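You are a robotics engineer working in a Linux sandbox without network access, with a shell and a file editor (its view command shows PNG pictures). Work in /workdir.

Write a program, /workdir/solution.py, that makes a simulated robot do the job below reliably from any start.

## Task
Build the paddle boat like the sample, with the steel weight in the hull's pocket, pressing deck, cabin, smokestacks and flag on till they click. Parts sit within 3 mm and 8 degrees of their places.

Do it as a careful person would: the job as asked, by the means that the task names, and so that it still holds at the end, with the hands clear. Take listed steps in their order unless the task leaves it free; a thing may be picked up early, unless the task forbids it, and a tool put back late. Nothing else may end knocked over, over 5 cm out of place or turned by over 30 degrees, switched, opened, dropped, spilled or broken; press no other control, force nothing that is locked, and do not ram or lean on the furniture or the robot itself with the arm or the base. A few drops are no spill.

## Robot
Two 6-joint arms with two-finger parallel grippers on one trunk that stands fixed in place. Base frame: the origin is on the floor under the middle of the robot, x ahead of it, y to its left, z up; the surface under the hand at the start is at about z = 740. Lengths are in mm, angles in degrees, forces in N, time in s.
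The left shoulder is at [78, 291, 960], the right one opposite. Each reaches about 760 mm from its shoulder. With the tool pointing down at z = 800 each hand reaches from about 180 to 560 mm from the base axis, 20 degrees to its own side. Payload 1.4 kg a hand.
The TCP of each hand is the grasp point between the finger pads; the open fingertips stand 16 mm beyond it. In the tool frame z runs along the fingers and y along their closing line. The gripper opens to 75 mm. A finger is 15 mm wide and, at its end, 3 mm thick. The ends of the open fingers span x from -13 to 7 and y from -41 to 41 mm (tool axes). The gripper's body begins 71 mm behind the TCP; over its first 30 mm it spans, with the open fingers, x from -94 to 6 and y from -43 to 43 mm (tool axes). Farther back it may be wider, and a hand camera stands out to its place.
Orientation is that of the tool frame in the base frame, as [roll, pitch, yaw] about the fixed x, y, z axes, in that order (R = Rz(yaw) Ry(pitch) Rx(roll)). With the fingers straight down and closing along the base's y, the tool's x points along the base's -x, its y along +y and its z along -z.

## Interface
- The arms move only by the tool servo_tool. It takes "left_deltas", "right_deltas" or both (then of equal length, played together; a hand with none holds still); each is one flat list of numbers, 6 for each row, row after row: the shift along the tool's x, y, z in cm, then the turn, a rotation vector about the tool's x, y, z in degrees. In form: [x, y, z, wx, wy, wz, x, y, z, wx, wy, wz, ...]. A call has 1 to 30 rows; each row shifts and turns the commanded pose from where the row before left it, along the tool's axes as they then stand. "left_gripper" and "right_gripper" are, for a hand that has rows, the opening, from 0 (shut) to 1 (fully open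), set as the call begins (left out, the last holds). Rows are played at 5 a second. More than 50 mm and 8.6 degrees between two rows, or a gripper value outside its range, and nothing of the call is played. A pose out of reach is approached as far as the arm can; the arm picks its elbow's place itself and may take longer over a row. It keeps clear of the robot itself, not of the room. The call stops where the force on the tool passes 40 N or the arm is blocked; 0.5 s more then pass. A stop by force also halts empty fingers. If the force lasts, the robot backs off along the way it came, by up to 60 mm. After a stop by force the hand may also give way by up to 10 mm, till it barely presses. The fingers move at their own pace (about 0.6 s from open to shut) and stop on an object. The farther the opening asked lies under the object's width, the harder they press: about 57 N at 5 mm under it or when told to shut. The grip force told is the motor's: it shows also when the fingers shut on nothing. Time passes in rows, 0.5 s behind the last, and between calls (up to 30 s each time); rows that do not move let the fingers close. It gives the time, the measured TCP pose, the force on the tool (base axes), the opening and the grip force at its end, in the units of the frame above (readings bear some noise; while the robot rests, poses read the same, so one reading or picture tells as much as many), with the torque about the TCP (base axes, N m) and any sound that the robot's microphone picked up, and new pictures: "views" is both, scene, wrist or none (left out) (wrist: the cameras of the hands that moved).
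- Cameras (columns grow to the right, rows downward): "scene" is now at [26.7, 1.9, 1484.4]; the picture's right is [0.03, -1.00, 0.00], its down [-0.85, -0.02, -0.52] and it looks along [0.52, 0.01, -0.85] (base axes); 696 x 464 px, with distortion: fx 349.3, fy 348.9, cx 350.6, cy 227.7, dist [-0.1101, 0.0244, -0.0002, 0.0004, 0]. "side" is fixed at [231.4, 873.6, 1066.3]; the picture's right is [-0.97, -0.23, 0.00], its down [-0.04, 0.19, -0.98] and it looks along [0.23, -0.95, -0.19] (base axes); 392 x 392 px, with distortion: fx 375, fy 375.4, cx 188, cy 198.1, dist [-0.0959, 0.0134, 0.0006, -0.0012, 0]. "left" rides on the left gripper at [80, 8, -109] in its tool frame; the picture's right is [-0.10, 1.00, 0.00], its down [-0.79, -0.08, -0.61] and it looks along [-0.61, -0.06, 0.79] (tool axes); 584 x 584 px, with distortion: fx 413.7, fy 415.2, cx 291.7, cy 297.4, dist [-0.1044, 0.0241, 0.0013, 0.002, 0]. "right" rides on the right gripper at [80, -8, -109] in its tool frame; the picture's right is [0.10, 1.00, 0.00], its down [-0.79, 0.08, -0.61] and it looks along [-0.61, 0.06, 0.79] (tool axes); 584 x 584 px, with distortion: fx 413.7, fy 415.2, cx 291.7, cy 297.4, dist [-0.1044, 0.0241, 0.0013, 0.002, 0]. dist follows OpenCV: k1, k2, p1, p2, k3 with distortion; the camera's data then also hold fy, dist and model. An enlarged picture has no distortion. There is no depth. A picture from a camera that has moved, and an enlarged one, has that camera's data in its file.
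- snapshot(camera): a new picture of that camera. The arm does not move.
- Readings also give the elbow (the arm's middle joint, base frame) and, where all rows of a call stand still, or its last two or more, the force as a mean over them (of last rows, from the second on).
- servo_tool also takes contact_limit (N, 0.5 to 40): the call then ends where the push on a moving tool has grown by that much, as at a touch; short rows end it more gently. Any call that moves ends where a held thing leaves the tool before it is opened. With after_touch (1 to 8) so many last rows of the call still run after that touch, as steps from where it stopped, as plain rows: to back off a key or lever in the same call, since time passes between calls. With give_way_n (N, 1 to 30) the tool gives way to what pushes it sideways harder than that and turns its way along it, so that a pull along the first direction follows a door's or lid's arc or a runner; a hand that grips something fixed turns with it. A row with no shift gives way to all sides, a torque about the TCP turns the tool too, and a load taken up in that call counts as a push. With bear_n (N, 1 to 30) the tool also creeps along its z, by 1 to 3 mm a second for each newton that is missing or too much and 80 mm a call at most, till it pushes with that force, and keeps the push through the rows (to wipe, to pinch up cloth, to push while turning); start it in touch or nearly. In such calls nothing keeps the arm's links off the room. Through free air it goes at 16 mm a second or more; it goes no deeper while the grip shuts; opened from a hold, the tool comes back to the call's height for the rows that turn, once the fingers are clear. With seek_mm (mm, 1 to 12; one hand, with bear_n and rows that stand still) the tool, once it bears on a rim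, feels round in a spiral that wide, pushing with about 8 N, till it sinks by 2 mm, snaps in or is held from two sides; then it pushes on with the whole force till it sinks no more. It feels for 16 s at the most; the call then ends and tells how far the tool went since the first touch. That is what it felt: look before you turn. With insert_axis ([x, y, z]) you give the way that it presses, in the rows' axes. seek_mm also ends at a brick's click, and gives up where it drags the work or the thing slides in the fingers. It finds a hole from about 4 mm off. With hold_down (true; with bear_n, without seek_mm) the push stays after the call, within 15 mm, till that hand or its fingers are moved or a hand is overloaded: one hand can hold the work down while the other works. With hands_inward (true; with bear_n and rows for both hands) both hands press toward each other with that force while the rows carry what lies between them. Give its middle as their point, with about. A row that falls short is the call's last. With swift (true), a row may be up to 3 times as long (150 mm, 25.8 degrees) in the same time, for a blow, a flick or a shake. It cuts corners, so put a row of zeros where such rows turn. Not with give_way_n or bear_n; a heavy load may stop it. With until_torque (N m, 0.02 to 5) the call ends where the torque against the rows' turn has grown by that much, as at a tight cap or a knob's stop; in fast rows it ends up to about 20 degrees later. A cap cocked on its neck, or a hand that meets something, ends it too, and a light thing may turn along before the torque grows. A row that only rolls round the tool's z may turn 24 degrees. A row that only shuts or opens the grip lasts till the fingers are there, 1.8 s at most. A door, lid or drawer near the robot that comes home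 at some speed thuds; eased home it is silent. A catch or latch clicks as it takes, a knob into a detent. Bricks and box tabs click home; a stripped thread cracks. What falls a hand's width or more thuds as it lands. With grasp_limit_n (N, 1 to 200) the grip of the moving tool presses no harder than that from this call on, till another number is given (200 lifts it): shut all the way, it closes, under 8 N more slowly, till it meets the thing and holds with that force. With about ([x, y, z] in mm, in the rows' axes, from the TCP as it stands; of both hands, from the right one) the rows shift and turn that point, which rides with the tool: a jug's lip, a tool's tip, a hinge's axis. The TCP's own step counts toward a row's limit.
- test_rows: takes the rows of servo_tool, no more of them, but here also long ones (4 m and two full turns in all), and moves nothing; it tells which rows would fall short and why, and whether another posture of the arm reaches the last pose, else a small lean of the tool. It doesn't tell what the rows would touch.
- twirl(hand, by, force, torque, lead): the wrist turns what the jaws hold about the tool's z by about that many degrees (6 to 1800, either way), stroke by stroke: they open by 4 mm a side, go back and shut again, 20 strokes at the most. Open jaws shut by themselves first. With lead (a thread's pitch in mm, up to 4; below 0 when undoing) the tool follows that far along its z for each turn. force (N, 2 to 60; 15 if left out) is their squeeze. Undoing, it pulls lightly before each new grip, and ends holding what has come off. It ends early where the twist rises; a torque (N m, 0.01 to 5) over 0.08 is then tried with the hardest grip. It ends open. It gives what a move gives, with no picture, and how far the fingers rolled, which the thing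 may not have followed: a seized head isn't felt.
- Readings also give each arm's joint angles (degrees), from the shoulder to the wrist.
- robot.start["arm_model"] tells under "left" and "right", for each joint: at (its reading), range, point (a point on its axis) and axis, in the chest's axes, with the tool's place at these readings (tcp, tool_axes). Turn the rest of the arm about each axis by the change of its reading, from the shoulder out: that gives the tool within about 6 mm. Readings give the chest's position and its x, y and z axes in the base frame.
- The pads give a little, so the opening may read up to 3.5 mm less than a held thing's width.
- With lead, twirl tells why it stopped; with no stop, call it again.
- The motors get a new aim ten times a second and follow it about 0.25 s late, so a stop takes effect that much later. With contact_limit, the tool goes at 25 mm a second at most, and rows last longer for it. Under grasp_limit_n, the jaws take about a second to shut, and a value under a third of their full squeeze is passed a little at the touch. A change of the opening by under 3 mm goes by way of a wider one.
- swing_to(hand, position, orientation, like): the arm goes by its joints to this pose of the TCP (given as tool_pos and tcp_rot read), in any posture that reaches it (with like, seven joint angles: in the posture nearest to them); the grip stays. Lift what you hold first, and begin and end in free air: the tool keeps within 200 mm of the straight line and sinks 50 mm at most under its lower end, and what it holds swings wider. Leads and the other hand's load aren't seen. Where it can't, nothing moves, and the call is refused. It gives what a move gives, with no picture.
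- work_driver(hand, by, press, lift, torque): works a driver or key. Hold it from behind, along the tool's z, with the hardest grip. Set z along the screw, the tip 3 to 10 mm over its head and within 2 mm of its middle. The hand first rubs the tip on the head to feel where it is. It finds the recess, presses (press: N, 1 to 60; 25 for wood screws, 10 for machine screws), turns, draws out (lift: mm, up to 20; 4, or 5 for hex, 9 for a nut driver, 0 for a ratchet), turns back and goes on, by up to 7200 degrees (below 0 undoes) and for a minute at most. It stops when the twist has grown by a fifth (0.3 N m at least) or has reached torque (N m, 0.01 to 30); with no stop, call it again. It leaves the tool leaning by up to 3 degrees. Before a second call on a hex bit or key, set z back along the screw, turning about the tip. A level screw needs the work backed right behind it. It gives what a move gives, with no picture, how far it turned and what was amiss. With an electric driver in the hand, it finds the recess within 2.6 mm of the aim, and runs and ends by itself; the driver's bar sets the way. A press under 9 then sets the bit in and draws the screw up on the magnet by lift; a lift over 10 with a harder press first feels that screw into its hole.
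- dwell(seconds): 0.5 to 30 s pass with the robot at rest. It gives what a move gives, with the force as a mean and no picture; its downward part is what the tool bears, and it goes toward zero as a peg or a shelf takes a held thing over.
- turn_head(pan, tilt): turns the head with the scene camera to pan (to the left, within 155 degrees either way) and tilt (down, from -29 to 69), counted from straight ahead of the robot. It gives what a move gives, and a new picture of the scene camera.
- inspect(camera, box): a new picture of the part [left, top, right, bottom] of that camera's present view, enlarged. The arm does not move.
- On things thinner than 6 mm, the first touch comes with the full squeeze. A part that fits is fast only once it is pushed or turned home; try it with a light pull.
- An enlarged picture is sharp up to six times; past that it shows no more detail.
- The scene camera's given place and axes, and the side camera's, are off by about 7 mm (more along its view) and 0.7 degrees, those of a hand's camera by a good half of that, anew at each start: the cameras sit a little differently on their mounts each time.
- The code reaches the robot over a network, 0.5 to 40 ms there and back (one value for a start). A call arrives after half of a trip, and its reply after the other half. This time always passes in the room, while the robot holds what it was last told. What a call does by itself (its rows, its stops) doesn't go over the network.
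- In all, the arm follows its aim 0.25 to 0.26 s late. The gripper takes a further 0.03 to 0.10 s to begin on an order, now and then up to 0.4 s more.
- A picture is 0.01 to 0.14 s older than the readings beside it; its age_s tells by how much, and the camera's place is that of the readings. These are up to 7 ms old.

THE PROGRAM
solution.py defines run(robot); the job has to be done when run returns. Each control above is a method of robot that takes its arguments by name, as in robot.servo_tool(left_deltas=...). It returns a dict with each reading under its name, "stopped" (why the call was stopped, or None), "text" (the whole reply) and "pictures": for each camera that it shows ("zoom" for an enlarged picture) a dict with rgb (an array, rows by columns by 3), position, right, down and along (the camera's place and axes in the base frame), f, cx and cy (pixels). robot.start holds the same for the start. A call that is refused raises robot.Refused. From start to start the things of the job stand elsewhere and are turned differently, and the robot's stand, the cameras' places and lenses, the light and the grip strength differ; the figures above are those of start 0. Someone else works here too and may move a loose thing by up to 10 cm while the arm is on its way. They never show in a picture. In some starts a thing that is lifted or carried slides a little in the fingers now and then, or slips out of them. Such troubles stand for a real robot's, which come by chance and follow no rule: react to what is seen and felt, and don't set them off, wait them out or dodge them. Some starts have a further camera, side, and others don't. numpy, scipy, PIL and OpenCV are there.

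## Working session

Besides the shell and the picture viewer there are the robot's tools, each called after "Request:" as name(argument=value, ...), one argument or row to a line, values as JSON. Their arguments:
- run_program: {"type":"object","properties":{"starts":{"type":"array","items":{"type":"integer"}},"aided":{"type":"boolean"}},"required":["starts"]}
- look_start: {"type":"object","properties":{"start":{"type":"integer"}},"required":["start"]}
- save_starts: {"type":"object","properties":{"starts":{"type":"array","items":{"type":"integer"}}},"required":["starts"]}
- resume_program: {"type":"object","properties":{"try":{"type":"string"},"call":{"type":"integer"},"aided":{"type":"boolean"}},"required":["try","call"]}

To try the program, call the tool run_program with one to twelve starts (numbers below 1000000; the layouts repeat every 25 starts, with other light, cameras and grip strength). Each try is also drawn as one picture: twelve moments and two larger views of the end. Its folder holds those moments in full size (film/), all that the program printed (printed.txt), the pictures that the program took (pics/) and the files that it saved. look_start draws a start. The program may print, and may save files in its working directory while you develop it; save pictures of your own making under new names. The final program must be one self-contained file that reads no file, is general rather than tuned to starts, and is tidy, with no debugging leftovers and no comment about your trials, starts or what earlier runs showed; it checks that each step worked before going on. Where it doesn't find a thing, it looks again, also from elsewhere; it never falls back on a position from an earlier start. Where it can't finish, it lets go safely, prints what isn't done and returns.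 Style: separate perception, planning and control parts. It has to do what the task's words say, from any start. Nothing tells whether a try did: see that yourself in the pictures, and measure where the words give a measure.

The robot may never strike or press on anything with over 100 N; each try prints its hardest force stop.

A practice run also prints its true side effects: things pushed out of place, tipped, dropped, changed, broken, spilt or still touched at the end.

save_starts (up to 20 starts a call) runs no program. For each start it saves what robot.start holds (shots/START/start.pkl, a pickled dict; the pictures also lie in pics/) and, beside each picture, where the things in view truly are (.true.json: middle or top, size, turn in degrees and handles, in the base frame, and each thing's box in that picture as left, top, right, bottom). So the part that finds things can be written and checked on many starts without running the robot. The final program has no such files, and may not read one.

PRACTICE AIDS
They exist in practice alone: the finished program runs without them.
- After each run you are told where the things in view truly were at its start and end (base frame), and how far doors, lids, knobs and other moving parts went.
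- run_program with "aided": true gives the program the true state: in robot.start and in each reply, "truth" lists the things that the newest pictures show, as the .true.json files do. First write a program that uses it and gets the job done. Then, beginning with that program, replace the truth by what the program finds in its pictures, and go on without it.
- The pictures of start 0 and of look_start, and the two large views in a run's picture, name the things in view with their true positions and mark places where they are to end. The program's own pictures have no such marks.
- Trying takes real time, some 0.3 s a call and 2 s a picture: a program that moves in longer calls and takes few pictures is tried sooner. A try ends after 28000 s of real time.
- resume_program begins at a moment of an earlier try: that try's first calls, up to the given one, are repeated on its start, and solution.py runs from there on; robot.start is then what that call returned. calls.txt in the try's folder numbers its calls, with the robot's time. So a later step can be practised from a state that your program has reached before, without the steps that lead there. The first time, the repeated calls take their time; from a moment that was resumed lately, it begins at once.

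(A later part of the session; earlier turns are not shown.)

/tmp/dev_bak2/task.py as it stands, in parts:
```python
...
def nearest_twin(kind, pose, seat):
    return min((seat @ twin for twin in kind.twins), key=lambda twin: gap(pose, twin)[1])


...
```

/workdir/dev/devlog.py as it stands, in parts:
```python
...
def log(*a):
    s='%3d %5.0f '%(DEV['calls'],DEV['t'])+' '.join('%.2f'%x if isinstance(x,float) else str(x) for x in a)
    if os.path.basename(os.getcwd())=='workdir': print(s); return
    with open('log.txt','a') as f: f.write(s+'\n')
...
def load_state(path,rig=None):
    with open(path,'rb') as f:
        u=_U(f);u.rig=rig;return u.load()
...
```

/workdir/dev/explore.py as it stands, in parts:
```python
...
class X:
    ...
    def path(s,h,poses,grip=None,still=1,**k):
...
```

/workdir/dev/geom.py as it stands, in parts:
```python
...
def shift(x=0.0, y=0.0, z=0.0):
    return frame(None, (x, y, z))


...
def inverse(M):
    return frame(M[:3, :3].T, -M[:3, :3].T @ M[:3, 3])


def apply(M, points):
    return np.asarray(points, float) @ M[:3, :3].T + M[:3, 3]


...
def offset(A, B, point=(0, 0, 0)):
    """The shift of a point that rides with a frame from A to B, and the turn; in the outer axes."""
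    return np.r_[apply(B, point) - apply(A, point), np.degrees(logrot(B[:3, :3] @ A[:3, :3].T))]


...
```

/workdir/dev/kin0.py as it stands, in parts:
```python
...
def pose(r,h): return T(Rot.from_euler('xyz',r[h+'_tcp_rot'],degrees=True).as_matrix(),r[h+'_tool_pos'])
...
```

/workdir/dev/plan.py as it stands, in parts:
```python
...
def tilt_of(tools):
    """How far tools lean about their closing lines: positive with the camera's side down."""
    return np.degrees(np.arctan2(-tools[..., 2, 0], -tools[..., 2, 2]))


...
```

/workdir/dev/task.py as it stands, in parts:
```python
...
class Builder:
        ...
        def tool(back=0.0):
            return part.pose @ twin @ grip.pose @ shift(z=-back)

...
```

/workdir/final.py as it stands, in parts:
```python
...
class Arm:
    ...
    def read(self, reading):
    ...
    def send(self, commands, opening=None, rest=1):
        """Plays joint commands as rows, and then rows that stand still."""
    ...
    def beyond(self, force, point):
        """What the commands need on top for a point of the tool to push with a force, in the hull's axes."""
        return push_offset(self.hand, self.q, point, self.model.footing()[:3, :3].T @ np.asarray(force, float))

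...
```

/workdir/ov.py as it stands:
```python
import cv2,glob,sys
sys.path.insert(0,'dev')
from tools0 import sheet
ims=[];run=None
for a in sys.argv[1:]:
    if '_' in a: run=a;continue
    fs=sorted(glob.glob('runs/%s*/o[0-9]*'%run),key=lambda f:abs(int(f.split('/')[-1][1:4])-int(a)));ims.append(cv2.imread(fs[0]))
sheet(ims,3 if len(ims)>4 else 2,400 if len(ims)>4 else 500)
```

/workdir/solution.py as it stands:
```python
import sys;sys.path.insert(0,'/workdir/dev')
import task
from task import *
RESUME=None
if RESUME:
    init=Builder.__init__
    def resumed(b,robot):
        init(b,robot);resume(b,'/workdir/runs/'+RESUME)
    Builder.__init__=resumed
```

```bash
cd /workdir; for f in $(grep -l "pop" runs/*/log.txt); do echo "== $f"; grep -v -e nudge -e "  camera" -e taken -e checkpoint -e placed $f | grep -B5 -A6 pop | sed -e 's/  */ /g' -e 's/\[ /[/g' | cut -c1-130; done | head -150
```

```text
== runs/025_start136/log.txt
234 337 sunk 0.80 [0. 0.] [0.9 -3.1 6.8 -0.1 -0.2 -0. ] [-0.7 -0.5 1.2]
235 339 lowered [0.5 -0.4 -4. -0.4 -0. -0.1] [-1.6 -0.5 1.8]
236 340 pushed 3.00 [-0.3 0.8 0.3 -0. 0.2 -0.1] [1.8 0.8 1.5]
237 341 >> heard: snap
237 341 pushed 5.00 [-0.3 0.8 1.1 -0.1 0.2 -0.1] [5.2 0.4 5.1]
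238 342 >> heard: pop
239 342 sight flag 1.00 [0. 0. 0. 0. 0. 0.] []
242 345 sight flag 0.83 [-0.1 -0.2 -0.2 -0. 0.5 -0.2] [79.9 78.3 2.5]
242 345 RESULT flag [0.7 -0.3 -0. ] 0.44 clicked True
250 351 head 0.88
250 351 REVIEW paddle wheel axle 0.92 [-0.6 -0. -0. ]
250 351 REVIEW life ring 0.79 [0.9 1.2 0. ]
== runs/025_start146/log.txt
242 377 pushed 7.00 [-0.9 0.2 2. 0.2 0.1 0. ] [7.7 1.9 6.4]
244 382 pushed 9.00 [-1.3 0.5 2.8 0.3 0.2 0. ] [5.1 0.1 8.2]
246 386 pushed 12.00 [-1.5 1.6 3.9 0.6 0.3 0. ] [-2.5 0.2 11.1]
248 391 >> heard: snap
248 391 pushed 15.00 [-1.9 2.2 4.9 0.8 0.4 0.1] [-0.8 -0.2 11.9]
249 393 >> heard: pop
250 393 sight flag 0.82 [0. 0. -0. 0.3 -0. -0. ] [79.8 93.5]
253 396 sight flag 0.78 [0. -0.1 -0.5 0.4 -0.4 0.2] [76.1 90.3]
253 396 RESULT flag [0.1 0.3 1.9] 0.47 clicked True
261 402 head 0.89
261 402 REVIEW paddle wheel axle 0.89 [0.1 -0.5 -0. ]
261 402 REVIEW life ring 0.79 [0.8 0.8 0. ]
== runs/029_start206/log.txt
241 373 pushed 9.00 [0.2 1.1 1.7 0.2 0. -0. ] [0.4 -0.4 7.5]
243 378 pushed 12.00 [0.1 1.1 2.3 0.2 0.1 -0. ] [3.8 2. 10.7]
245 383 pushed 15.00 [-0.4 1.9 3. 0.3 0.2 0. ] [0.3 0.9 13.1]
247 388 >> heard: snap
247 388 pushed 19.00 [-0.8 2.3 3.6 0.4 0.3 0. ] [3.2 1.7 18.6]
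248 389 >> heard: pop
249 389 sight flag 0.63 [-0. 0. -0. -0. 0. -0.] [55.3 76. ]
252 392 sight flag 0.88 [-0.2 -0. -0.7 -0.3 -0.8 -0.3] [85.8 83.3]
252 392 RESULT flag [-0.8 -0.2 -1.1] 0.92 clicked True
252 392 route 1 32.00
260 398 head 0.88
260 398 REVIEW paddle wheel axle 0.90 [-0.8 -0.5 -0. ]
== runs/029_start208/log.txt
226 333 sunk 1.30 [0. 0.] [-0.3 -0.3 1.5 -0.9 -0.2 -0.1] [6.7 4.1 1.2]
227 335 lowered [0.6 -0.3 -0.2 -0.1 -0.4 -0. ] [8. 3.8 0.4]
228 336 pushed 3.00 [0.5 -0.2 0.1 -0.1 -0.3 -0. ] [4.3 2. 2.4]
229 336 >> heard: snap
229 336 pushed 5.00 [0.2 0.2 1. -0. -0.3 -0. ] [-3.6 -1.7 4.2]
230 337 >> heard: pop
231 337 sight flag 0.57 [-0. 0. 0.1 0. 0. 0. ] [56.3 79.5]
234 341 sight flag 0.83 [0.7 0.3 -0.5 -0.5 -1.1 -0.2] [82.4 61.7]
234 341 RESULT flag [-0.1 0.4 -0.3] 0.76 clicked True
234 341 route 1 32.00
242 347 head 0.90
242 347 REVIEW paddle wheel axle 0.94 [-0. -0.4 -0. ]
== runs/030_start213/log.txt
270 404 lowered [0.8 -0.3 -0.1 0.3 0.1 0. ] [2.7 -0.8 3.4]
271 405 pushed 3.00 [0.7 -0.2 0.2 0.3 0.1 0. ] [1. 0.4 3.5]
272 406 pushed 5.00 [0.5 -0.1 0.4 0.3 0.2 0. ] [0.2 0.6 4.2]
273 407 pushed 7.00 [0.4 0.1 0.7 0.3 0.2 0. ] [1.7 -0.4 5.8]
274 411 >> heard: snap
275 412 >> heard: pop
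276 412 sight flag 0.62 [-0.1 0.1 0. -0.1 0.1 -0.1] [58.4 68.7]
279 415 sight flag 0.89 [-0.2 -0.1 -0.1 0.2 -0.8 0.2] [88. 76.8]
279 415 RESULT flag [-1. 0.1 -0.1] 0.95 clicked True
279 415 route 1 32.00
287 421 head 0.87
287 421 REVIEW paddle wheel axle 0.91 [-0.1 -0.8 -0. ]
== runs/030_start215/log.txt
323 482 sunk 0.80 [0. 0.] [-0.4 0.5 8.6 -0.1 -0.5 0.1] [-0.8 0.9 0.7]
326 488 sight smokestack 0.69 [-0. 0.1 -0. 0.1 0. 0. ] [65.5 63.4]
326 488 sunk 1.30 [0. 0.] [0.1 -0.6 3. -0.7 -0.9 0.1] [-2. 0.8 0.3]
327 490 >> heard: snap
327 490 lowered [0.3 0.1 0.5 0. 0. 0.1] [6.3 -0.1 0.5]
328 490 >> heard: pop
329 490 sight smokestack 0.63 [0. -0. -0. 0. 0. 0.] [60.2 61.2]
332 494 sight smokestack 0.68 [-0.2 -0. 0.2 -0.1 0.8 0.3] [61.6 67.8]
332 494 RESULT smokestack [-0.1 -0.1 -0.7] 0.85 clicked True
332 494 PLAN flag right 0.45 final True w 16 40.00 40.00 [80.8 -119.5 23.4] tilt [0.2 0. ]
332 494 route 2 32.00
334 498 sight flag 0.71 [0.5 -0.9 -0.6 0.3 0.1 -0.9] [60.9]
== runs/030_start216/log.txt
304 490 lowered [0.3 -0.5 -0.9 0. -0.4 -0. ] [6.6 2. 0.3]
305 491 pushed 3.00 [-0.8 0.2 1. 0. -0.1 0.1] [5.4 1.9 3.5]
306 492 pushed 5.00 [-1.2 0.4 1.7 0. -0. 0.1] [8.6 0.7 6.3]
307 493 >> heard: snap
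307 493 pushed 7.00 [-1. 1. 2.2 -0.1 0. 0.1] [-3.8 -0.4 4.7]
308 494 >> heard: pop
309 494 sight flag 0.51 [0.2 -0.2 0.3 0.5 1.8 0.1] [50.5 70.8]
312 498 sight flag 0.86 [0.3 -0.1 -0.5 -0.5 -2.1 -2.6] [85.5 59.7]
312 498 RESULT flag [0.3 -0.3 1.5] 2.50 clicked True
312 498 route 1 32.00
320 504 head 0.86
320 504 REVIEW paddle wheel axle 0.89 [-0.4 0.3 -0. ]
```

```bash
cd /workdir; sed -n '325,331p' runs/030_start215/calls.txt | cut -c1-400; cat t22.py | head -30; cat dev/kin.py
```

```text
325 487.9 s servo_tool
326 487.9 s inspect
327 489.6 s servo_tool
328 490.5 s servo_tool
329 490.5 s inspect
330 491.8 s servo_tool
331 493.9 s servo_tool
# replay sightings offline: run/vNNN
import sys,glob,time;sys.path.insert(0,'/workdir/dev')
from task import *
import eyes as E_,devlog
from tools0 import sheet
ims=[]
def lp(tag,picture,matches,rot=True):
    im=np.ascontiguousarray(picture.rgb[...,::-1]).copy()
    for m in matches:
        u=picture.project(apply(m.body.place,m.points)); w=m.residuals(1.5)[1]
        for p,ww in zip(u,w): cv2.circle(im,tuple(int(v) for v in np.round(p*16)),18,(0,200,0) if ww>.1 else (255,0,255),-1,cv2.LINE_AA,4)
    ims.append(im[::-1,::-1].copy())
E_.log_picture=lp
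def replay(v,first=None):
    d=load_state(v);sc=d['scene'];sc.set_built(sc.built);arm=d['arm']
    e=Eyes.__new__(Eyes);e.scene=sc;e.white=d['white']
    e.hand_picture=lambda arm,focus=None:(Picture(d['data'],[d['camera']],d['white'][arm.hand]),d['camera'])
    t=time.time()
    if arm.held is not None:
        if first: arm.held.score=0
        e.sight_held(arm,np.eye(4))
    else:
        part=min(sc.loose,key=lambda p:np.linalg.norm(p.middle-arm.tool[:3,3]));e.sight(arm,part);print('   lean',part.kind.lean(part.pose),part.middle)
    print('   t %.1f'%(time.time()-t))
if __name__=='__main__':
    run=None
    for a in sys.argv[1:]:
        if '_' in a: run=a;continue
        print(run,a);replay(glob.glob('runs/%s*/v%03d.pkl'%(run,int(a.rstrip('f'))))[0],a.endswith('f'))
    sheet(ims,3 if len(ims)>4 else 2,400 if len(ims)>4 else 500)
import numpy as np
from copy import copy
from geom import *

HANDS = ("left", "right")
SIDE = {"left": -1.0, "right": 1.0}
JOINT_LOW = np.array([-148.0, -88.0, 24.0, -88.0, 2.0, -118.0])
JOINT_HIGH = np.array([173.0, 118.0, 175.0, 88.0, 178.0, 118.0])
UPPER_ARM, FOREARM, FOREARM_BEND = 264.0, np.hypot(245.0, 60.0), np.degrees(np.arctan2(60.0, 245.0))
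WRIST_LINK, TOOL_LENGTH, TOOL_CRANK = 74.0, 166.3, 44.0
TOOL_DOWN = np.diag([-1.0, 1.0, -1.0, 1.0])


def arm_root(hand):
    return np.array([60.0, -300.0 * SIDE[hand], 960.0])


def arm_links(hand, q):
    """Frames behind each of the six joints, then the tool's frame."""
    s = SIDE[hand]
    steps = (frame(None, arm_root(hand)) @ turn(2, s * q[0]),
             shift(20.0) @ turn(1, q[1]),
             shift(z=UPPER_ARM) @ turn(1, q[2] - 90),
             shift(245.0, 0, 60.0) @ turn(1, q[3] - 90),
             shift(z=-WRIST_LINK) @ turn(0, -s * (q[4] - 90)),
             turn(2, -s * q[5]),
             shift(-TOOL_CRANK, 0, -TOOL_LENGTH) @ TOOL_DOWN)
    links, M = [], np.eye(4)
    for step in steps:
        M = M @ step
        links.append(M)
    return links


def forward(hand, q):
    return arm_links(hand, q)[-1]


def solve_arm(hand, tools):
    """Joint angles for one tool frame or a stack of them; NaN where the arm is too short."""
    tools = np.asarray(tools)
    s = SIDE[hand]
    x, z, p = tools[..., :3, 0], tools[..., :3, 2], tools[..., :3, 3]
    w = p - TOOL_CRANK * x - TOOL_LENGTH * z - arm_root(hand)
    azimuth = np.arctan2(w[..., 1], w[..., 0])
    out = np.stack([np.cos(azimuth), np.sin(azimuth), 0 * azimuth], -1)
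    across = np.stack([-np.sin(azimuth), np.cos(azimuth), 0 * azimuth], -1)
    lean = np.arctan2((z * out).sum(-1), -z[..., 2])
    swing = np.arcsin(np.clip((z * across).sum(-1), -1, 1))
    ahead = out * np.cos(lean)[..., None] + np.sin(lean)[..., None] * np.array([0, 0, 1.0])
    roll = np.arctan2((x * np.cross(z, ahead)).sum(-1), -(x * ahead).sum(-1))
    r = np.hypot(w[..., 0], w[..., 1]) - 20.0 - WRIST_LINK * np.sin(lean)
    h = w[..., 2] + WRIST_LINK * np.cos(lean)
    with np.errstate(invalid="ignore"):
        bend = np.arccos((r * r + h * h - UPPER_ARM ** 2 - FOREARM ** 2) / (2 * UPPER_ARM * FOREARM))
    shoulder = np.degrees(np.arctan2(r, h) - np.arctan2(FOREARM * np.sin(bend), UPPER_ARM + FOREARM * np.cos(bend)))
    elbow = np.degrees(bend) + FOREARM_BEND
    return np.stack([s * np.degrees(azimuth), shoulder, elbow, 180 - np.degrees(lean) - shoulder - elbow,
                     90 - s * np.degrees(swing), -s * np.degrees(roll)], -1)


def joint_margin(q):
    """Degrees left to the nearest joint limit; very negative out of reach."""
    return np.nan_to_num(np.minimum(q - JOINT_LOW, JOINT_HIGH - q), nan=-999.0).min(-1)


def joint_axes(hand, links):
    s = SIDE[hand]
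    axes = [s * links[0][:3, 2], links[1][:3, 1], links[2][:3, 1], links[3][:3, 1], -s * links[4][:3, 0], -s * links[5][:3, 2]]
    return np.array(axes), np.array([link[:3, 3] for link in links[:6]])


def jacobian(hand, q, point):
    """Shift (mm) of a point in the tool's frame, and turn (degrees), for a degree at each joint; in the base's axes."""
    links = arm_links(hand, q)
    axes, origins = joint_axes(hand, links)
    return np.vstack([np.radians(np.cross(axes, apply(links[-1], point) - origins)).T, axes.T])


STIFFNESS = np.radians([80.0, 80.0, 80.0, 10.0, 10.0, 10.0])    # N m for each degree between command and joint
DEAD_BAND = np.array([0.25, 0.8, 0.65, 0.48, 0.42, 0.43])       # degrees of command that friction swallows
BACKLASH = np.array([0.155, 0.04, 0.015, 0.03, 0.07, 0.07])
FLEX = np.array([0.0, 0.045, 0.03, 0.25, 0.7, 0.0])             # degrees of unread sag for each N m
MASSES = ((1, 1.3, (0, 0, 132)), (2, 1.0, (125, 0, 45)), (3, 0.45, (30, 0, -55)), (4, 0.4, (0, 0, 0)), (5, 0.7, (0, 0, -70)))
# Balls that cover the arm down to the gripper's body: link, middle, radius.
ARM_BALLS = ([(1, (0, 0, z), 55) for z in (0, 70, 140, 200, 264)]
             + [(2, (x, 0, 60 * x / 245), 48) for x in (60, 120, 185, 245)]
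             + [(3, (20, 0, -74), 42), (3, (95, 0, -74), 34), (5, (0, 0, -45), 42)])


def sag(hand, q):
    links = arm_links(hand, q)
    axes, origins = joint_axes(hand, links)
    load = np.zeros(6)
    for link, mass, middle in MASSES:
        lever = apply(links[link], middle) - origins[:link + 1]
        load[:link + 1] += 9.81e-3 * mass * (lever[:, 0] * axes[:link + 1, 1] - lever[:, 1] * axes[:link + 1, 0])
    return FLEX * load


def push_offset(hand, q, point, force):
    """How far the joints' commands must lie beyond the joints for a point of the tool to push with a force."""
    return np.degrees(jacobian(hand, q, point)[:3].T @ force) / 1000.0 / STIFFNESS


def arm_balls(hand, q):
    links = arm_links(hand, q)
    return np.array([apply(links[link], middle) for link, middle, _ in ARM_BALLS]), np.array([b[2] for b in ARM_BALLS], float)


MODEL_SPREAD = np.array([0.4, 0.4, 0.4, 3, 3, 3, 12, 12, 10, 0.5, 0.5, 0.8, 0.6, 0.6, 0.8, 0.15, 0.15, 0.15])


class ArmModel:
    """Where the hand and its camera truly are for given readings, learnt from the camera's sightings of the boats.

    The unknowns are the joints' offsets, the error in the shoulder's place and that in the camera's mount."""

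    def __init__(self, hand, base, mount):
        self.hand, self.base, self.rated_mount = hand, base, mount
        self.errors = np.r_[np.zeros(10), -1.0, np.zeros(7)]
        self.covariance = np.diag(MODEL_SPREAD ** 2)

    def doubted(self):
        """The same model, but far less sure of itself."""
        model = copy(self)
        model.covariance = self.covariance + np.diag(np.r_[0.3 * MODEL_SPREAD[:12], np.zeros(6)] ** 2)
        return model

    def footing(self, errors=None):
        errors = self.errors if errors is None else errors
        root = shift(*arm_root(self.hand))
        return self.base @ root @ twist(errors[6:12]) @ inverse(root)

    @property
    def mount(self):
        return self.rated_mount @ twist(self.errors[12:])

    def tool(self, q):
        return self.footing() @ forward(self.hand, q + self.errors[:6] + sag(self.hand, q))

    def eye(self, q):
        return (self.tool(q) @ self.mount)[:3, 3]

    def rough_joints(self, tools):
        return solve_arm(self.hand, inverse(self.footing()) @ tools) - self.errors[:6]

    def joints(self, tool):
        q = self.rough_joints(tool)
        return q - sag(self.hand, q)

    def expect(self, q):
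        """The camera's pose, its covariance, and how it changes with each unknown."""
        bent = q + sag(self.hand, q)

        def camera(errors):
            return self.footing(errors) @ forward(self.hand, bent + errors[:6]) @ self.rated_mount @ twist(errors[12:])

        M = camera(self.errors)
        J = np.array([untwist(inverse(M) @ camera(self.errors + step)) for step in 0.01 * np.eye(18)]).T / 0.01
        return M, J @ self.covariance @ J.T + np.diag([0.6, 0.6, 0.6, 0.15, 0.15, 0.15]) ** 2, J

    def learn(self, q, seen, covariance):
        """Takes in a camera pose that was fitted with the expected one as its prior."""
        M, expected, J = self.expect(q)
        gain = self.covariance @ J.T @ np.linalg.inv(expected)
        self.errors = self.errors + gain @ untwist(inverse(M) @ seen)
        self.covariance = self.covariance - gain @ (expected - covariance) @ gain.T
        self.covariance += np.diag(np.r_[[0.02] * 6, [0.15] * 3, [0.02] * 3, [0.0] * 6] ** 2)
```

```bash
cd /workdir; cat > st3.py <<'E'
import sys,glob,re,os;sys.path.insert(0,'/workdir/dev')
from task import *
from devlog import load_state
np.set_printoptions(precision=1,suppress=True,linewidth=250)
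rows=[]
for f in sorted(glob.glob('runs/02[5-9]*/log.txt')+glob.glob('runs/03*/log.txt')):
    L=open(f).read().split('\n')
    for i,l in enumerate(L):
        if 'heard: snap' in l:
            n=int(l.split()[0]); pop=any('pop' in x for x in L[i:i+4])
            prev=[x for x in L[max(0,i-3):i+2] if 'pushed' in x or 'lowered' in x]
            v=None
            for k in range(n+1,n+4):
                p=os.path.dirname(f)+'/v%03d.pkl'%k
                if os.path.exists(p): v=p;break
            if not v: continue
            try: d=load_state(v)
            except Exception as e: continue
            arm=d['arm']
            if arm.held is None: continue
            kind=arm.held.kind
            P=arm.tool@arm.held.pose
            seat=min((s for k_,s in BUILD_ORDER if k_ is kind),key=lambda s:gap(s,P)[0])
            seat=nearest_twin(kind,P,seat)
            off=-offset(P,seat)
            last=re.sub(' +',' ',prev[-1]).replace('[ ','[') if prev else ''
            last=' '.join(last.split()[2:])
            rows.append((kind.name[:5],pop,os.path.basename(os.path.dirname(f))[2:],off,arm.force,arm.command-arm.q,last[:48]))
for r in sorted(rows,key=lambda r:(r[0],not r[1])):
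    if r[0] in sys.argv[1:]: print(r[0],'POP' if r[1] else '   ',r[2].replace('_start',' '),*[re.sub(' +',' ',str(x)).replace('[ ','[') for x in r[3:]])
E
python st3.py flag
```

```text
flag POP 5 136 [-0.1 -0.5 -0. 0.1 -0.1 0.1] [1.6 0.8 0. ] [-0.1 0.3 -0.4 0.2 0. 0.1] pushed 5.00 [-0.3 0.8 1.1 -0.1 0.2 -0.1] [5.2 0.
flag POP 5 146 [-0.6 -0. 1.9 -0.3 0.4 -0.1] [-2.1 0.7 -0.3] [0.2 -0.1 0.7 -0.7 0.6 0. ] pushed 15.00 [-1.9 2.2 4.9 0.8 0.4 0.1] [-0.8 -0
flag POP 9 206 [-0.5 -0.5 -0.4 0.1 -0.1 -0. ] [1.3 0.3 1.2] [-0.2 0.1 -0.1 0.2 -0.1 -0.2] pushed 19.00 [-0.8 2.3 3.6 0.4 0.3 0. ] [3.2 1.7
flag POP 9 208 [-0.5 0.2 -0.4 0.1 0.3 0. ] [1.7 0.4 1.2] [0.1 0.3 -0.6 0.7 0.3 -0. ] pushed 5.00 [0.2 0.2 1. -0. -0.3 -0. ] [-3.6 -1.
flag POP 0 213 [-0.4 0.5 -0.4 -0.3 -0.2 0.1] [0.5 0.4 1.1] [-0. -0.4 0.7 -0.6 0. 0.1] pushed 7.00 [0.4 0.1 0.7 0.3 0.2 0. ] [1.7 -0.4 
flag POP 0 216 [0.3 -0.1 1.1 0.2 0.1 -0. ] [4.7 1.4 0.3] [0.1 0.5 -0.7 0.5 0.2 -0. ] pushed 7.00 [-1. 1. 2.2 -0.1 0. 0.1] [-3.8 -0.4 
flag     5 112 [0.3 0.1 1.3 -0. 0.2 0. ] [-6.9 -4. -1.3] [0.1 0.3 -0.1 0. 0.3 0. ] pushed 3.00 [-0.4 0. -0.9 0.1 -0.2 -0. ] [0.3 0.
flag     5 117 [-1.6 0.8 1.2 0.1 0.2 0.1] [10.6 1.5 1.1] [-0. -0.4 0.9 -0.3 0.3 -0.2] pushed 5.00 [0.6 0.1 1. 0. 0. 0.1] [-8.2 -1.1 3.
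flag     5 118 [0.7 0.3 -1.7 0.2 -0.2 0. ] [-0.4 -0.5 0.1] [-0.1 0. -0.3 0.4 -0.2 0. ] pushed 5.00 [-1. -0.2 1.8 -0.2 0.3 -0. ] [-2.6 -
flag     5 147 [-0.2 0.9 -0.1 0.3 0.3 0. ] [1. 0.1 2.3] [-0. 0.2 -0.5 0.8 0.2 -0.1] lowered [0.2 -1.3 -1.2 -0.1 -0.2 -0.1] [5.6 2.2 
flag     9 200 [0.5 -0.2 -1.7 -0.3 -0.2 0.1] [5.3 2.5 1. ] [0. -0.5 0.7 -0.5 0.1 0.1] lowered [-0.5 -0.2 1.4 0.2 0.2 -0.1] [6.8 2.9 0.
flag     9 201 [0.4 -0.1 -1.3 0.1 -0.2 -0.2] [-6. -1.5 -0.9] [-0.1 0.1 -0.4 0.4 -0.1 -0.3] pushed 3.00 [-0.7 0.4 1.8 -0.1 0.3 0.2] [-3.8 -1
flag     9 204 [-1.2 -0.4 -0.1 0. 0.1 0.1] [0.6 0.5 1. ] [-0.1 -0. 0. 0.1 0.1 0. ] lowered [1. 0.3 -0.3 0.1 0.1 -0.1] [7. 4.3 -0.2]
flag     9 205 [-0.9 -0.2 -0.6 0. -0.1 0.2] [3.2 1. -0.1] [-0.1 -0.1 0.1 0. -0.1 0. ] pushed 3.00 [0.9 0.2 0.6 -0. 0.1 -0.2] [5. 1.7 2
flag     9 207 [0.9 0.4 -0.8 -0.1 -0.1 -0.1] [-7.1 -2.8 -0.5] [0. -0.1 0.2 -0.1 0.1 -0. ] pushed 5.00 [-1.1 -0.3 1.8 0.1 0.1 0.1] [3.5 0.7
flag     9 210 [-0.9 0.2 -0.7 0.2 0. -0.1] [-6.7 -3. -0.6] [-0. 0.1 -0.2 0.3 -0.1 -0.1] pushed 5.00 [0.4 0.3 1.4 -0.2 0.1 0.1] [0.1 0.3 
flag     0 202 [-0.7 0.3 -0.2 -0.4 0.4 0. ] [-2.2 -0.5 -0.1] [0.3 -0.2 0.2 -0.1 0.8 0.1] lowered [0.6 -0.3 0.2 0.4 -0.4 -0. ] [1.7 -1.1 4
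flag     0 203 [0.9 -0.2 -1.4 0.2 -0.4 0. ] [-3.6 -2.1 0.4] [-0.2 0.1 -0.4 0.3 -0.3 -0.1] pushed 5.00 [-1. 0.4 1.7 -0.1 0.4 -0.1] [-0.4 -0
flag     0 209 [0.4 0.1 -1. -0. -0.2 -0.1] [2.6 1. -0.1] [0.1 -0.2 0.1 -0.1 -0.1 -0. ] lowered [-0.5 -0.4 0.8 0.1 0.3 0.2] [6. 2.5 1.4]
flag     0 211 [0.3 0.8 -0.1 -0.2 -0.1 -0.2] [1.9 0.6 0.9] [0.1 -0.4 0.9 -0.6 0.1 -0. ] lowered [-0.3 -0.9 0.1 0.2 0.1 0.2] [5.6 1.1 2.7
flag     0 212 [-1. -0.1 0.6 0. 0.3 0.1] [0.4 -0.1 0.3] [0. 0.1 -0. 0.1 0.3 0.1] lowered [1.2 -0.4 -0.7 -0.1 -0.3 -0.1] [7.2 2.8 
flag     0 214 [0.2 0.1 0.5 -0. 0.1 -0. ] [1.1 0.7 0. ] [0.1 0.1 -0. 0. 0.2 -0. ] pushed 3.00 [-0.4 0.2 -0.2 0.1 -0.1 0. ] [1.6 1.
flag     0 215 [1. 1.3 -1.1 0.3 -0.1 -0.1] [3.3 -2. -0.8] [0.2 -0.1 -0.1 0.4 -0.2 0.1] lowered [-0.9 -1.5 0.6 -0.2 0.1 0.1] [6.4 -3.3 -
flag     0 217 [-0.8 0.6 0.2 0.1 0.6 -0. ] [-4.6 -0.2 0. ] [-0. 0.2 -0.6 1. 0.5 -0.3] lowered [0.8 -0.5 0.1 -0.1 -0.6 0. ] [4.7 0.6 2.
flag     0 218 [0.9 0.4 -2. 0.1 -0.1 -0.2] [2.3 0.8 -0.7] [0.1 -0.1 -0.3 0.4 0. -0.1] pushed 3.00 [-1.2 -0.2 2.4 -0. 0.2 0.2] [6.5 2.8
flag     0 220 [-1. -0. -1.1 -0.1 0.2 0.1] [-3.8 -0.9 -1.2] [0.1 -0.2 0.1 0. 0.2 0.1] pushed 5.00 [0.7 0.5 1.5 0.2 -0.2 -0.1] [-2.7 -0
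```

```bash
cd /workdir; cat > exp_pop.py <<'E'
import sys;sys.path.insert(0,'/workdir/dev')
from task import *
from devlog import load_state
V,F,MODE='030_start213/v276.pkl',7.0,'same'
def run(robot):
    rig=Rig(robot)
    d=load_state('/workdir/runs/'+V,rig);arm=d['arm'];rig.arms[arm.hand]=arm
    relaxed=arm.command.copy();arm.read(robot.start);point=arm.held.pose[:3,3]
    pushing=relaxed+arm.beyond([0,0,-F],point);arm.command=pushing
    print('start',arm.q-relaxed,arm.force)
    def go(cmds,opening=None,rest=1):
        call=rig.call
        def spy(c,**a):
            r=call(c,**a);print('   ',[l for l in r['text'].split('\n') if 'heard' in l],np.round(r[arm.hand+'_torque'],2),r[arm.hand+'_tool_pos']);return r
        rig.call=spy;arm.send(cmds,opening,rest);rig.call=call
        print('   ',np.round(arm.command-arm.q,2),arm.force)
    if MODE=='same':
        go(list(np.linspace(pushing,relaxed,2+int(np.abs(pushing-relaxed).max()/2.5))[1:]))
    if MODE=='steps':
        for f in (5,4,3,2,1.5,1,0.5,0):
            print(f);go([relaxed+arm.beyond([0,0,-f],point)])
    go([arm.command],40.0,0)
E
cp exp_pop.py solution.py
```

```text
(no output)
```

Request:
resume_program(
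  try="030_start213",
  call=274,
)

```text
start 213: the program ran to its end; ended at 413 s after 2 calls; force stops 0; side effects: boat deck is still touched; picture: runs/031_start213/film.png
truly, at the start (base frame, mm): steel weight middle [515.0, -70.0, 745.0], turned 43.0 degrees; paddle wheel axle middle [699.0, -81.0, 770.0], turned 31.0 degrees; orange life ring middle [190.0, -546.0, 757.0], turned 0.0 degrees; white deck middle [668.0, -303.0, 764.0], turned 19.0 degrees; yellow cabin middle [446.0, -196.0, 768.0], turned -3.0 degrees; red smokestack middle [175.0, -460.0, 765.0], turned -74.0 degrees; red smokestack middle [361.0, -303.0, 765.0], turned -111.0 degrees; green flag middle [241.0, -388.0, 775.0], turned 89.0 degrees; sample boat middle [355.0, -557.0, 793.0], turned -135.0 degrees; boat work board middle [472.0, -331.0, 750.0], turned -135.0 degrees; blue hull middle [482.0, -331.0, 766.0], turned -135.0 degrees
truly, at the end (base frame, mm): steel weight middle [495.0, -317.0, 761.0], turned 46.0 degrees; paddle wheel axle middle [496.0, -318.0, 772.0], turned -133.0 degrees; orange life ring middle [523.0, -290.0, 788.0], turned 71.0 degrees; white deck middle [482.0, -332.0, 788.0], turned -134.0 degrees; yellow cabin middle [487.0, -327.0, 799.0], turned 46.0 degrees; red smokestack middle [477.0, -337.0, 821.0], turned -1.0 degrees; red smokestack middle [497.0, -316.0, 821.0], turned -113.0 degrees; green flag middle [446.0, -369.0, 808.0], turned -135.0 degrees; boat work board middle [472.0, -331.0, 750.0], turned -135.0 degrees; blue hull middle [482.0, -331.0, 766.0], turned -134.0 degrees; sample boat middle [355.0, -557.0, 793.0], turned -135.0 degrees
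start [ 0.1  0.5 -0.6  0.5  0.  -0.1] [-0.5  0.4  6.3]
    ['heard: pop'] [ 0.   0.1 -0. ] [449.9, -364.8, 800.5]
    [-0.2 -0.3  0.8 -0.7  0.   0.1] [ 2.8 -0.9 -0.5]
    [] [-0.  -0.1  0. ] [444.9, -361.6, 800.7]
    [-0.1 -0.3  0.8 -2.   0.8 -0.1] [-3.7  0.5  1.6]
```

```bash
cd /workdir; sed -i "s/7.0,'same'/7.0,'steps'/" exp_pop.py; cp exp_pop.py solution.py
```

```text
(no output)
```

Request:
resume_program(
  try="030_start213",
  call=274,
)

```text
start 213: the program ran to its end; ended at 420 s after 9 calls; force stops 0; side effects: boat deck is still touched; picture: runs/032_start213/film.png
truly, at the start (base frame, mm): steel weight middle [515.0, -70.0, 745.0], turned 43.0 degrees; paddle wheel axle middle [699.0, -81.0, 770.0], turned 31.0 degrees; orange life ring middle [190.0, -546.0, 757.0], turned 0.0 degrees; white deck middle [668.0, -303.0, 764.0], turned 19.0 degrees; yellow cabin middle [446.0, -196.0, 768.0], turned -3.0 degrees; red smokestack middle [175.0, -460.0, 765.0], turned -74.0 degrees; red smokestack middle [361.0, -303.0, 765.0], turned -111.0 degrees; green flag middle [241.0, -388.0, 775.0], turned 89.0 degrees; sample boat middle [355.0, -557.0, 793.0], turned -135.0 degrees; boat work board middle [472.0, -331.0, 750.0], turned -135.0 degrees; blue hull middle [482.0, -331.0, 766.0], turned -135.0 degrees
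truly, at the end (base frame, mm): paddle wheel axle middle [496.0, -317.0, 772.0], turned -135.0 degrees; orange life ring middle [523.0, -290.0, 788.0], turned 70.0 degrees; white deck middle [482.0, -331.0, 788.0], turned -135.0 degrees; yellow cabin middle [487.0, -326.0, 799.0], turned 46.0 degrees; red smokestack middle [476.0, -337.0, 821.0], turned -2.0 degrees; red smokestack middle [497.0, -315.0, 821.0], turned -114.0 degrees; green flag middle [445.0, -368.0, 808.0], turned -135.0 degrees; boat work board middle [472.0, -331.0, 750.0], turned -135.0 degrees; blue hull middle [482.0, -331.0, 766.0], turned -135.0 degrees; sample boat middle [355.0, -557.0, 793.0], turned -135.0 degrees
start [ 0.1  0.5 -0.6  0.5  0.  -0.1] [-0.5  0.4  6.3]
5
    [] [-0.  0. -0.] [449.1, -365.6, 799.1]
    [-0.1  0.9  1.4  0.1  0.2  0.1] [-1.   0.6  4.7]
4
    [] [-0.  0. -0.] [449.2, -365.8, 799.3]
    [-0.   0.7  1.2  0.   0.2  0.1] [1.5 0.3 5.3]
3
    [] [-0.  -0.1 -0. ] [449.3, -365.6, 799.3]
    [-0.1  0.4  1.1 -0.1  0.2  0.1] [-1.9  0.4  3.4]
2
    [] [-0.1  0.   0. ] [449.4, -365.5, 799.5]
    [-0.1  0.2  0.9 -0.2  0.1  0.1] [-2.2  0.9  2.7]
1.5
    ['heard: pop'] [0. 0. 0.] [449.6, -365.3, 799.8]
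    [-0.1  0.1  0.8 -0.3  0.1  0.1] [-1.3 -0.3  3.1]
1
    [] [ 0.  -0.1  0. ] [449.5, -365.4, 800.0]
    [-0.1 -0.1  0.8 -0.5  0.1  0.1] [-3.3  1.2  1.3]
0.5
    [] [ 0.   0.1 -0. ] [449.5, -366.1, 800.0]
    [-0.  -0.2  0.8 -0.5  0.1  0.1] [ 0.6 -0.8  1.1]
0
    [] [-0. -0. -0.] [449.6, -365.8, 800.1]
    [-0.  -0.3  0.7 -0.7  0.   0.1] [-2.6  0.9  0.7]
    [] [0. 0. 0.] [443.8, -360.8, 800.7]
    [-0.2 -0.3  0.7 -2.2  1.  -0.2] [-2.2  1.2  2.1]
```

```bash
cd /workdir; grep "PLAN flag" runs/030_start213/log.txt runs/030_start216/log.txt runs/029_start20[68]/log.txt runs/025_start1[34]6/log.txt | sed -e 's/  */ /g' | cut -c1-170; python ov.py 030_start213 269 276 279
```

```text
runs/030_start213/log.txt:254 376 PLAN flag right 0.67 final True w 16 40.00 40.00 [ 210.4 -130.6 23.4] tilt [15.1 15. ]
runs/030_start216/log.txt:260 419 PLAN flag right 2.72 final True w 16 40.00 40.00 [160.7 -35.2 23.5] tilt [35.1 35. ]
runs/030_start216/log.txt:296 480 PLAN flag right 4.15 final True w 16 40.00 40.00 [49.3 0.3 53.4] tilt [33.1 35. ]
runs/029_start206/log.txt:212 333 PLAN flag right 0.56 final True w 16 40.00 40.00 [ 341.1 -104. 23.4] tilt [15.1 15. ]
runs/029_start208/log.txt:209 306 PLAN flag right 1.85 final True w 16 40.00 40.00 [335. -93.2 23.4] tilt [30.1 30. ]
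runs/025_start136/log.txt:208 306 PLAN flag right 2.04 final True w 16 40.00 40.00 [341.6 -12.8 23.5] tilt [0. 0.]
runs/025_start146/log.txt:221 345 PLAN flag right 3.62 final True w 16 40.00 40.00 [293.6 -94.8 23.4] tilt [19.8 20. ]
```

View /workdir/v/a.png

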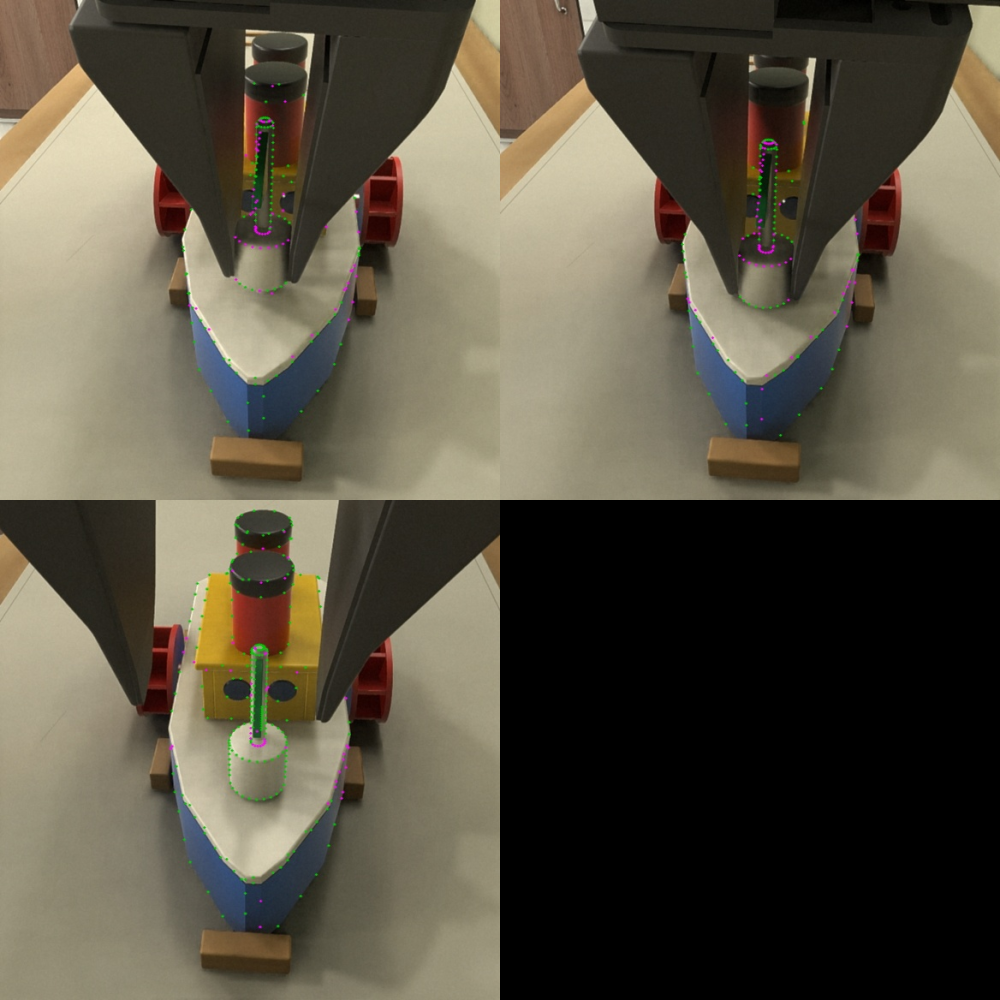

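```bash
cd /workdir; python - <<'E'
import re
s=open('st3.py').read()
s=s.replace("rows.append((kind.name[:5],pop,os.path.basename(os.path.dirname(f))[2:],off,arm.force,arm.command-arm.q,last[:48]))",
"""tips=[apply(inverse(arm.held.pose)@shift(y=sd*arm.opening/2),sh.vertices)[:,2].min() for sd,sh in FINGERS.items()]
            rows.append((kind.name[:5],pop,os.path.basename(os.path.dirname(f))[2:],np.array(tips),'tilt %.0f'%tilt_of(arm.tool),'open %.1f'%arm.opening,last[:12]))""")
open('st4.py','w').write(s)
E
python st4.py flag; python st4.py smoke | head -24
```

```text
flag POP 5 136 [1.1 1.1] tilt 1 open 14.8 pushed 5.00 
flag POP 5 146 [0.7 1.3] tilt -20 open 15.2 pushed 15.00
flag POP 9 206 [1.9 1.9] tilt 16 open 14.8 pushed 19.00
flag POP 9 208 [0.5 0.7] tilt 29 open 14.6 pushed 5.00 
flag POP 0 213 [0.5 0.8] tilt 18 open 14.8 pushed 7.00 
flag POP 0 216 [0.5 0.5] tilt 35 open 14.5 pushed 7.00 
flag     5 112 [2.2 1.9] tilt 40 open 14.4 pushed 3.00 
flag     5 117 [2.5 2.5] tilt 49 open 14.4 pushed 5.00 
flag     5 118 [5.7 5.9] tilt -4 open 14.4 pushed 5.00 
flag     5 147 [5.4 6. ] tilt 57 open 14.5 lowered [0.2
flag     9 200 [2.5 2.6] tilt -9 open 14.6 lowered [-0.
flag     9 201 [2.6 2.6] tilt -4 open 14.6 pushed 3.00 
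flag     9 204 [0.8 0.7] tilt 41 open 14.6 lowered [1. 
flag     9 205 [2.6 2.9] tilt 13 open 15.0 pushed 3.00 
flag     9 207 [2.9 2.9] tilt 0 open 14.8 pushed 5.00 
flag     9 210 [3.9 4.2] tilt 21 open 14.6 pushed 5.00 
flag     0 202 [2.4 2.3] tilt 24 open 14.4 lowered [0.6
flag     0 203 [3.5 3.3] tilt 1 open 14.7 pushed 5.00 
flag     0 209 [2.5 2.6] tilt 1 open 14.5 lowered [-0.
flag     0 211 [0.8 0.9] tilt 1 open 14.9 lowered [-0.
flag     0 212 [1. 0.9] tilt 38 open 14.4 lowered [1.2
flag     0 214 [0.4 0.8] tilt 36 open 14.4 pushed 3.00 
flag     0 215 [3.5 2.9] tilt 1 open 14.6 lowered [-0.
flag     0 217 [4.1 4.1] tilt 53 open 14.5 lowered [0.8
flag     0 218 [6.4 6.7] tilt -4 open 14.6 pushed 3.00 
flag     0 220 [2.5 2.6] tilt 14 open 15.0 pushed 5.00 
smoke POP 0 215 [9.5 9.4] tilt 1 open 17.5 lowered [0.3
smoke     5 112 [9.7 9.4] tilt 30 open 17.3 lowered [-0.
smoke     5 112 [15.1 14.6] tilt 40 open 17.3 lowered [0.9
smoke     5 113 [8.3 8.6] tilt 4 open 17.4 pushed 5.00 
smoke     5 117 [6.6 6.8] tilt 44 open 17.5 pushed 3.00 
smoke     5 117 [14.3 14.5] tilt 45 open 17.5 lowered [1.3
smoke     5 118 [10. 9.7] tilt 14 open 17.6 lowered [0.3
smoke     5 118 [7.2 7.3] tilt 19 open 17.6 pushed 3.00 
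smoke     5 136 [8.3 8.1] tilt 25 open 17.6 lowered [0.2
smoke     5 136 [8.9 8.4] tilt 20 open 17.6 lowered [0.1
smoke     5 146 [8.2 8.3] tilt 29 open 17.5 lowered [0.1
smoke     5 146 [8.1 7.9] tilt 30 open 17.5 lowered [0.3
smoke     5 147 [7.5 7.1] tilt 40 open 17.5 lowered [-1.
smoke     5 147 [14.5 14.7] tilt 50 open 17.5 lowered [1.3
smoke     9 200 [5.3 5.2] tilt 9 open 17.3 lowered [-0.
smoke     9 200 [9.2 9. ] tilt 24 open 17.5 lowered [-0.
smoke     9 201 [8.7 8.9] tilt 19 open 17.6 lowered [0.3
smoke     9 201 [8. 8.] tilt 15 open 17.6 lowered [-0.
smoke     9 202 [8.5 8.4] tilt 5 open 17.6 lowered [-0.
smoke     9 204 [7.9 7.5] tilt 41 open 17.7 lowered [-0.
smoke     9 204 [15.6 15. ] tilt 39 open 17.4 lowered [0. 
smoke     9 205 [9.2 9.2] tilt 14 open 17.6 lowered [0.4
smoke     9 205 [7.5 7.7] tilt 15 open 17.6 pushed 3.00 
smoke     9 206 [8.1 8.1] tilt 25 open 17.4 pushed 3.00 
```

```bash
cd /workdir; grep -h "clicked False" runs/02[5-9]*/log.txt runs/030*/log.txt | grep -v -e weight -e axle -e ring | sed -e 's/  */ /g'; cat st2.py; python st2.py flag 025 029 030
```

```text
391 557 RESULT smokestack [ 0.5 -2.2 2.3] 7.83 clicked False
439 630 RESULT smokestack [ 0.6 -1.5 1.6] 7.92 clicked False
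474 686 RESULT smokestack [ 0.6 -1.4 1.4] 7.79 clicked False
518 755 RESULT smokestack [ 0.5 -1.3 1.1] 7.79 clicked False
778 1084 RESULT smokestack [ 0.1 -1.8 1.4] 7.04 clicked False
296 480 RESULT flag [-1.6 0.1 -0.4] 1.92 clicked False
import sys,glob,re
import numpy as np
kind=sys.argv[1]
for f in sorted(sum([glob.glob(f'runs/{a}*/log.txt') for a in sys.argv[2:]],[])):
    cur=None;out=[]
    for l in open(f):
        if ' PLAN ' in l: cur=kind in l and 'final True' in l
        if not cur: continue
        v=[np.array(x.split(),float) for x in re.findall(r'\[([-\d. e+]*)\]',l)]
        if ' sunk ' in l: out.append(('| (%.1f %.1f r%.1f %.1f) '%(v[1][0],v[1][1],v[1][3],v[1][4]) if 'sunk 0.80' in l else '')+'%.1f'%v[1][2])
        if 'snap' in l: out.append('SNAP')
        if ' pushed ' in l: out.append('p'+l.split('pushed')[1].split()[0][:-3])
        if 'SETBACK' in l: out.append('X')
    print(f[5:17],' '.join(out)[:170])
025_start112 | (0.0 -1.3 r-0.6 0.3) 8.3 3.2 SNAP p3
025_start113 
025_start117 | (-0.9 -0.1 r0.1 -0.2) 6.8 p3 SNAP p5
025_start118 | (0.7 -0.6 r-0.7 -0.5) 5.5 p3 SNAP p5
025_start119 
025_start136 | (0.9 -3.1 r-0.1 -0.2) 6.8 p3 SNAP p5
025_start146 | (-0.2 0.4 r-0.1 -0.0) 8.6 0.4 p3 p5 p7 p9 p12 SNAP p15
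025_start147 | (0.2 -0.7 r-0.1 -0.4) 7.8 SNAP
029_start200 | (-0.3 0.9 r-0.4 -0.2) 7.7 2.8 SNAP
029_start201 | (-0.3 -0.4 r-0.7 -0.3) 7.4 4.6 SNAP p3
029_start202 
029_start203 
029_start204 | (-0.1 0.0 r-0.1 -0.5) 7.2 2.8 SNAP
029_start205 | (0.4 -1.0 r-1.5 -0.5) 6.7 SNAP p3
029_start206 | (-0.2 -0.8 r-0.6 -0.6) 6.0 p3 p5 p7 p9 p12 p15 SNAP p19
029_start207 | (-0.4 0.3 r-0.5 -0.8) 8.4 5.4 p3 SNAP p5
029_start208 | (0.6 -0.5 r-0.5 -0.2) 7.4 1.5 p3 SNAP p5
029_start209 
029_start210 | (0.5 -0.3 r-0.6 -0.3) 6.9 p3 SNAP p5
029_start213 
030_start202 | (-0.2 0.4 r-1.4 -0.4) 6.4 SNAP
030_start203 | (0.2 -2.0 r-1.1 -0.4) 6.7 p3 SNAP p5
030_start209 | (0.2 -0.3 r-0.8 -0.2) 6.5 SNAP
030_start211 | (0.0 -0.9 r-0.5 0.1) 6.3 SNAP
030_start212 | (-0.1 0.0 r-0.0 0.4) 6.4 SNAP
030_start213 | (-0.0 -0.9 r-1.0 -0.6) 6.1 p3 p5 p7 SNAP
030_start214 | (-0.4 0.1 r-0.3 0.1) 7.9 1.6 SNAP p3
030_start215 | (0.2 -0.6 r-0.8 -0.1) 7.3 3.0 SNAP
030_start216 | (0.3 -0.1 r0.9 0.4) 8.2 6.3 p3 p5 p7 p9 p12 p15 p19 X p3 p5 SNAP p7
030_start217 | (-0.4 -0.4 r-0.7 -0.2) 7.0 p3 p5 p7 p9 X | (-0.2 0.7 r0.1 -0.3) 6.8 SNAP X X X X X X X X X
030_start218 | (0.4 -0.3 r-0.6 -0.1) 6.9 SNAP p3
030_start220 | (-1.0 0.9 r-0.6 -0.0) 8.0 3.2 p3 SNAP p5
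```

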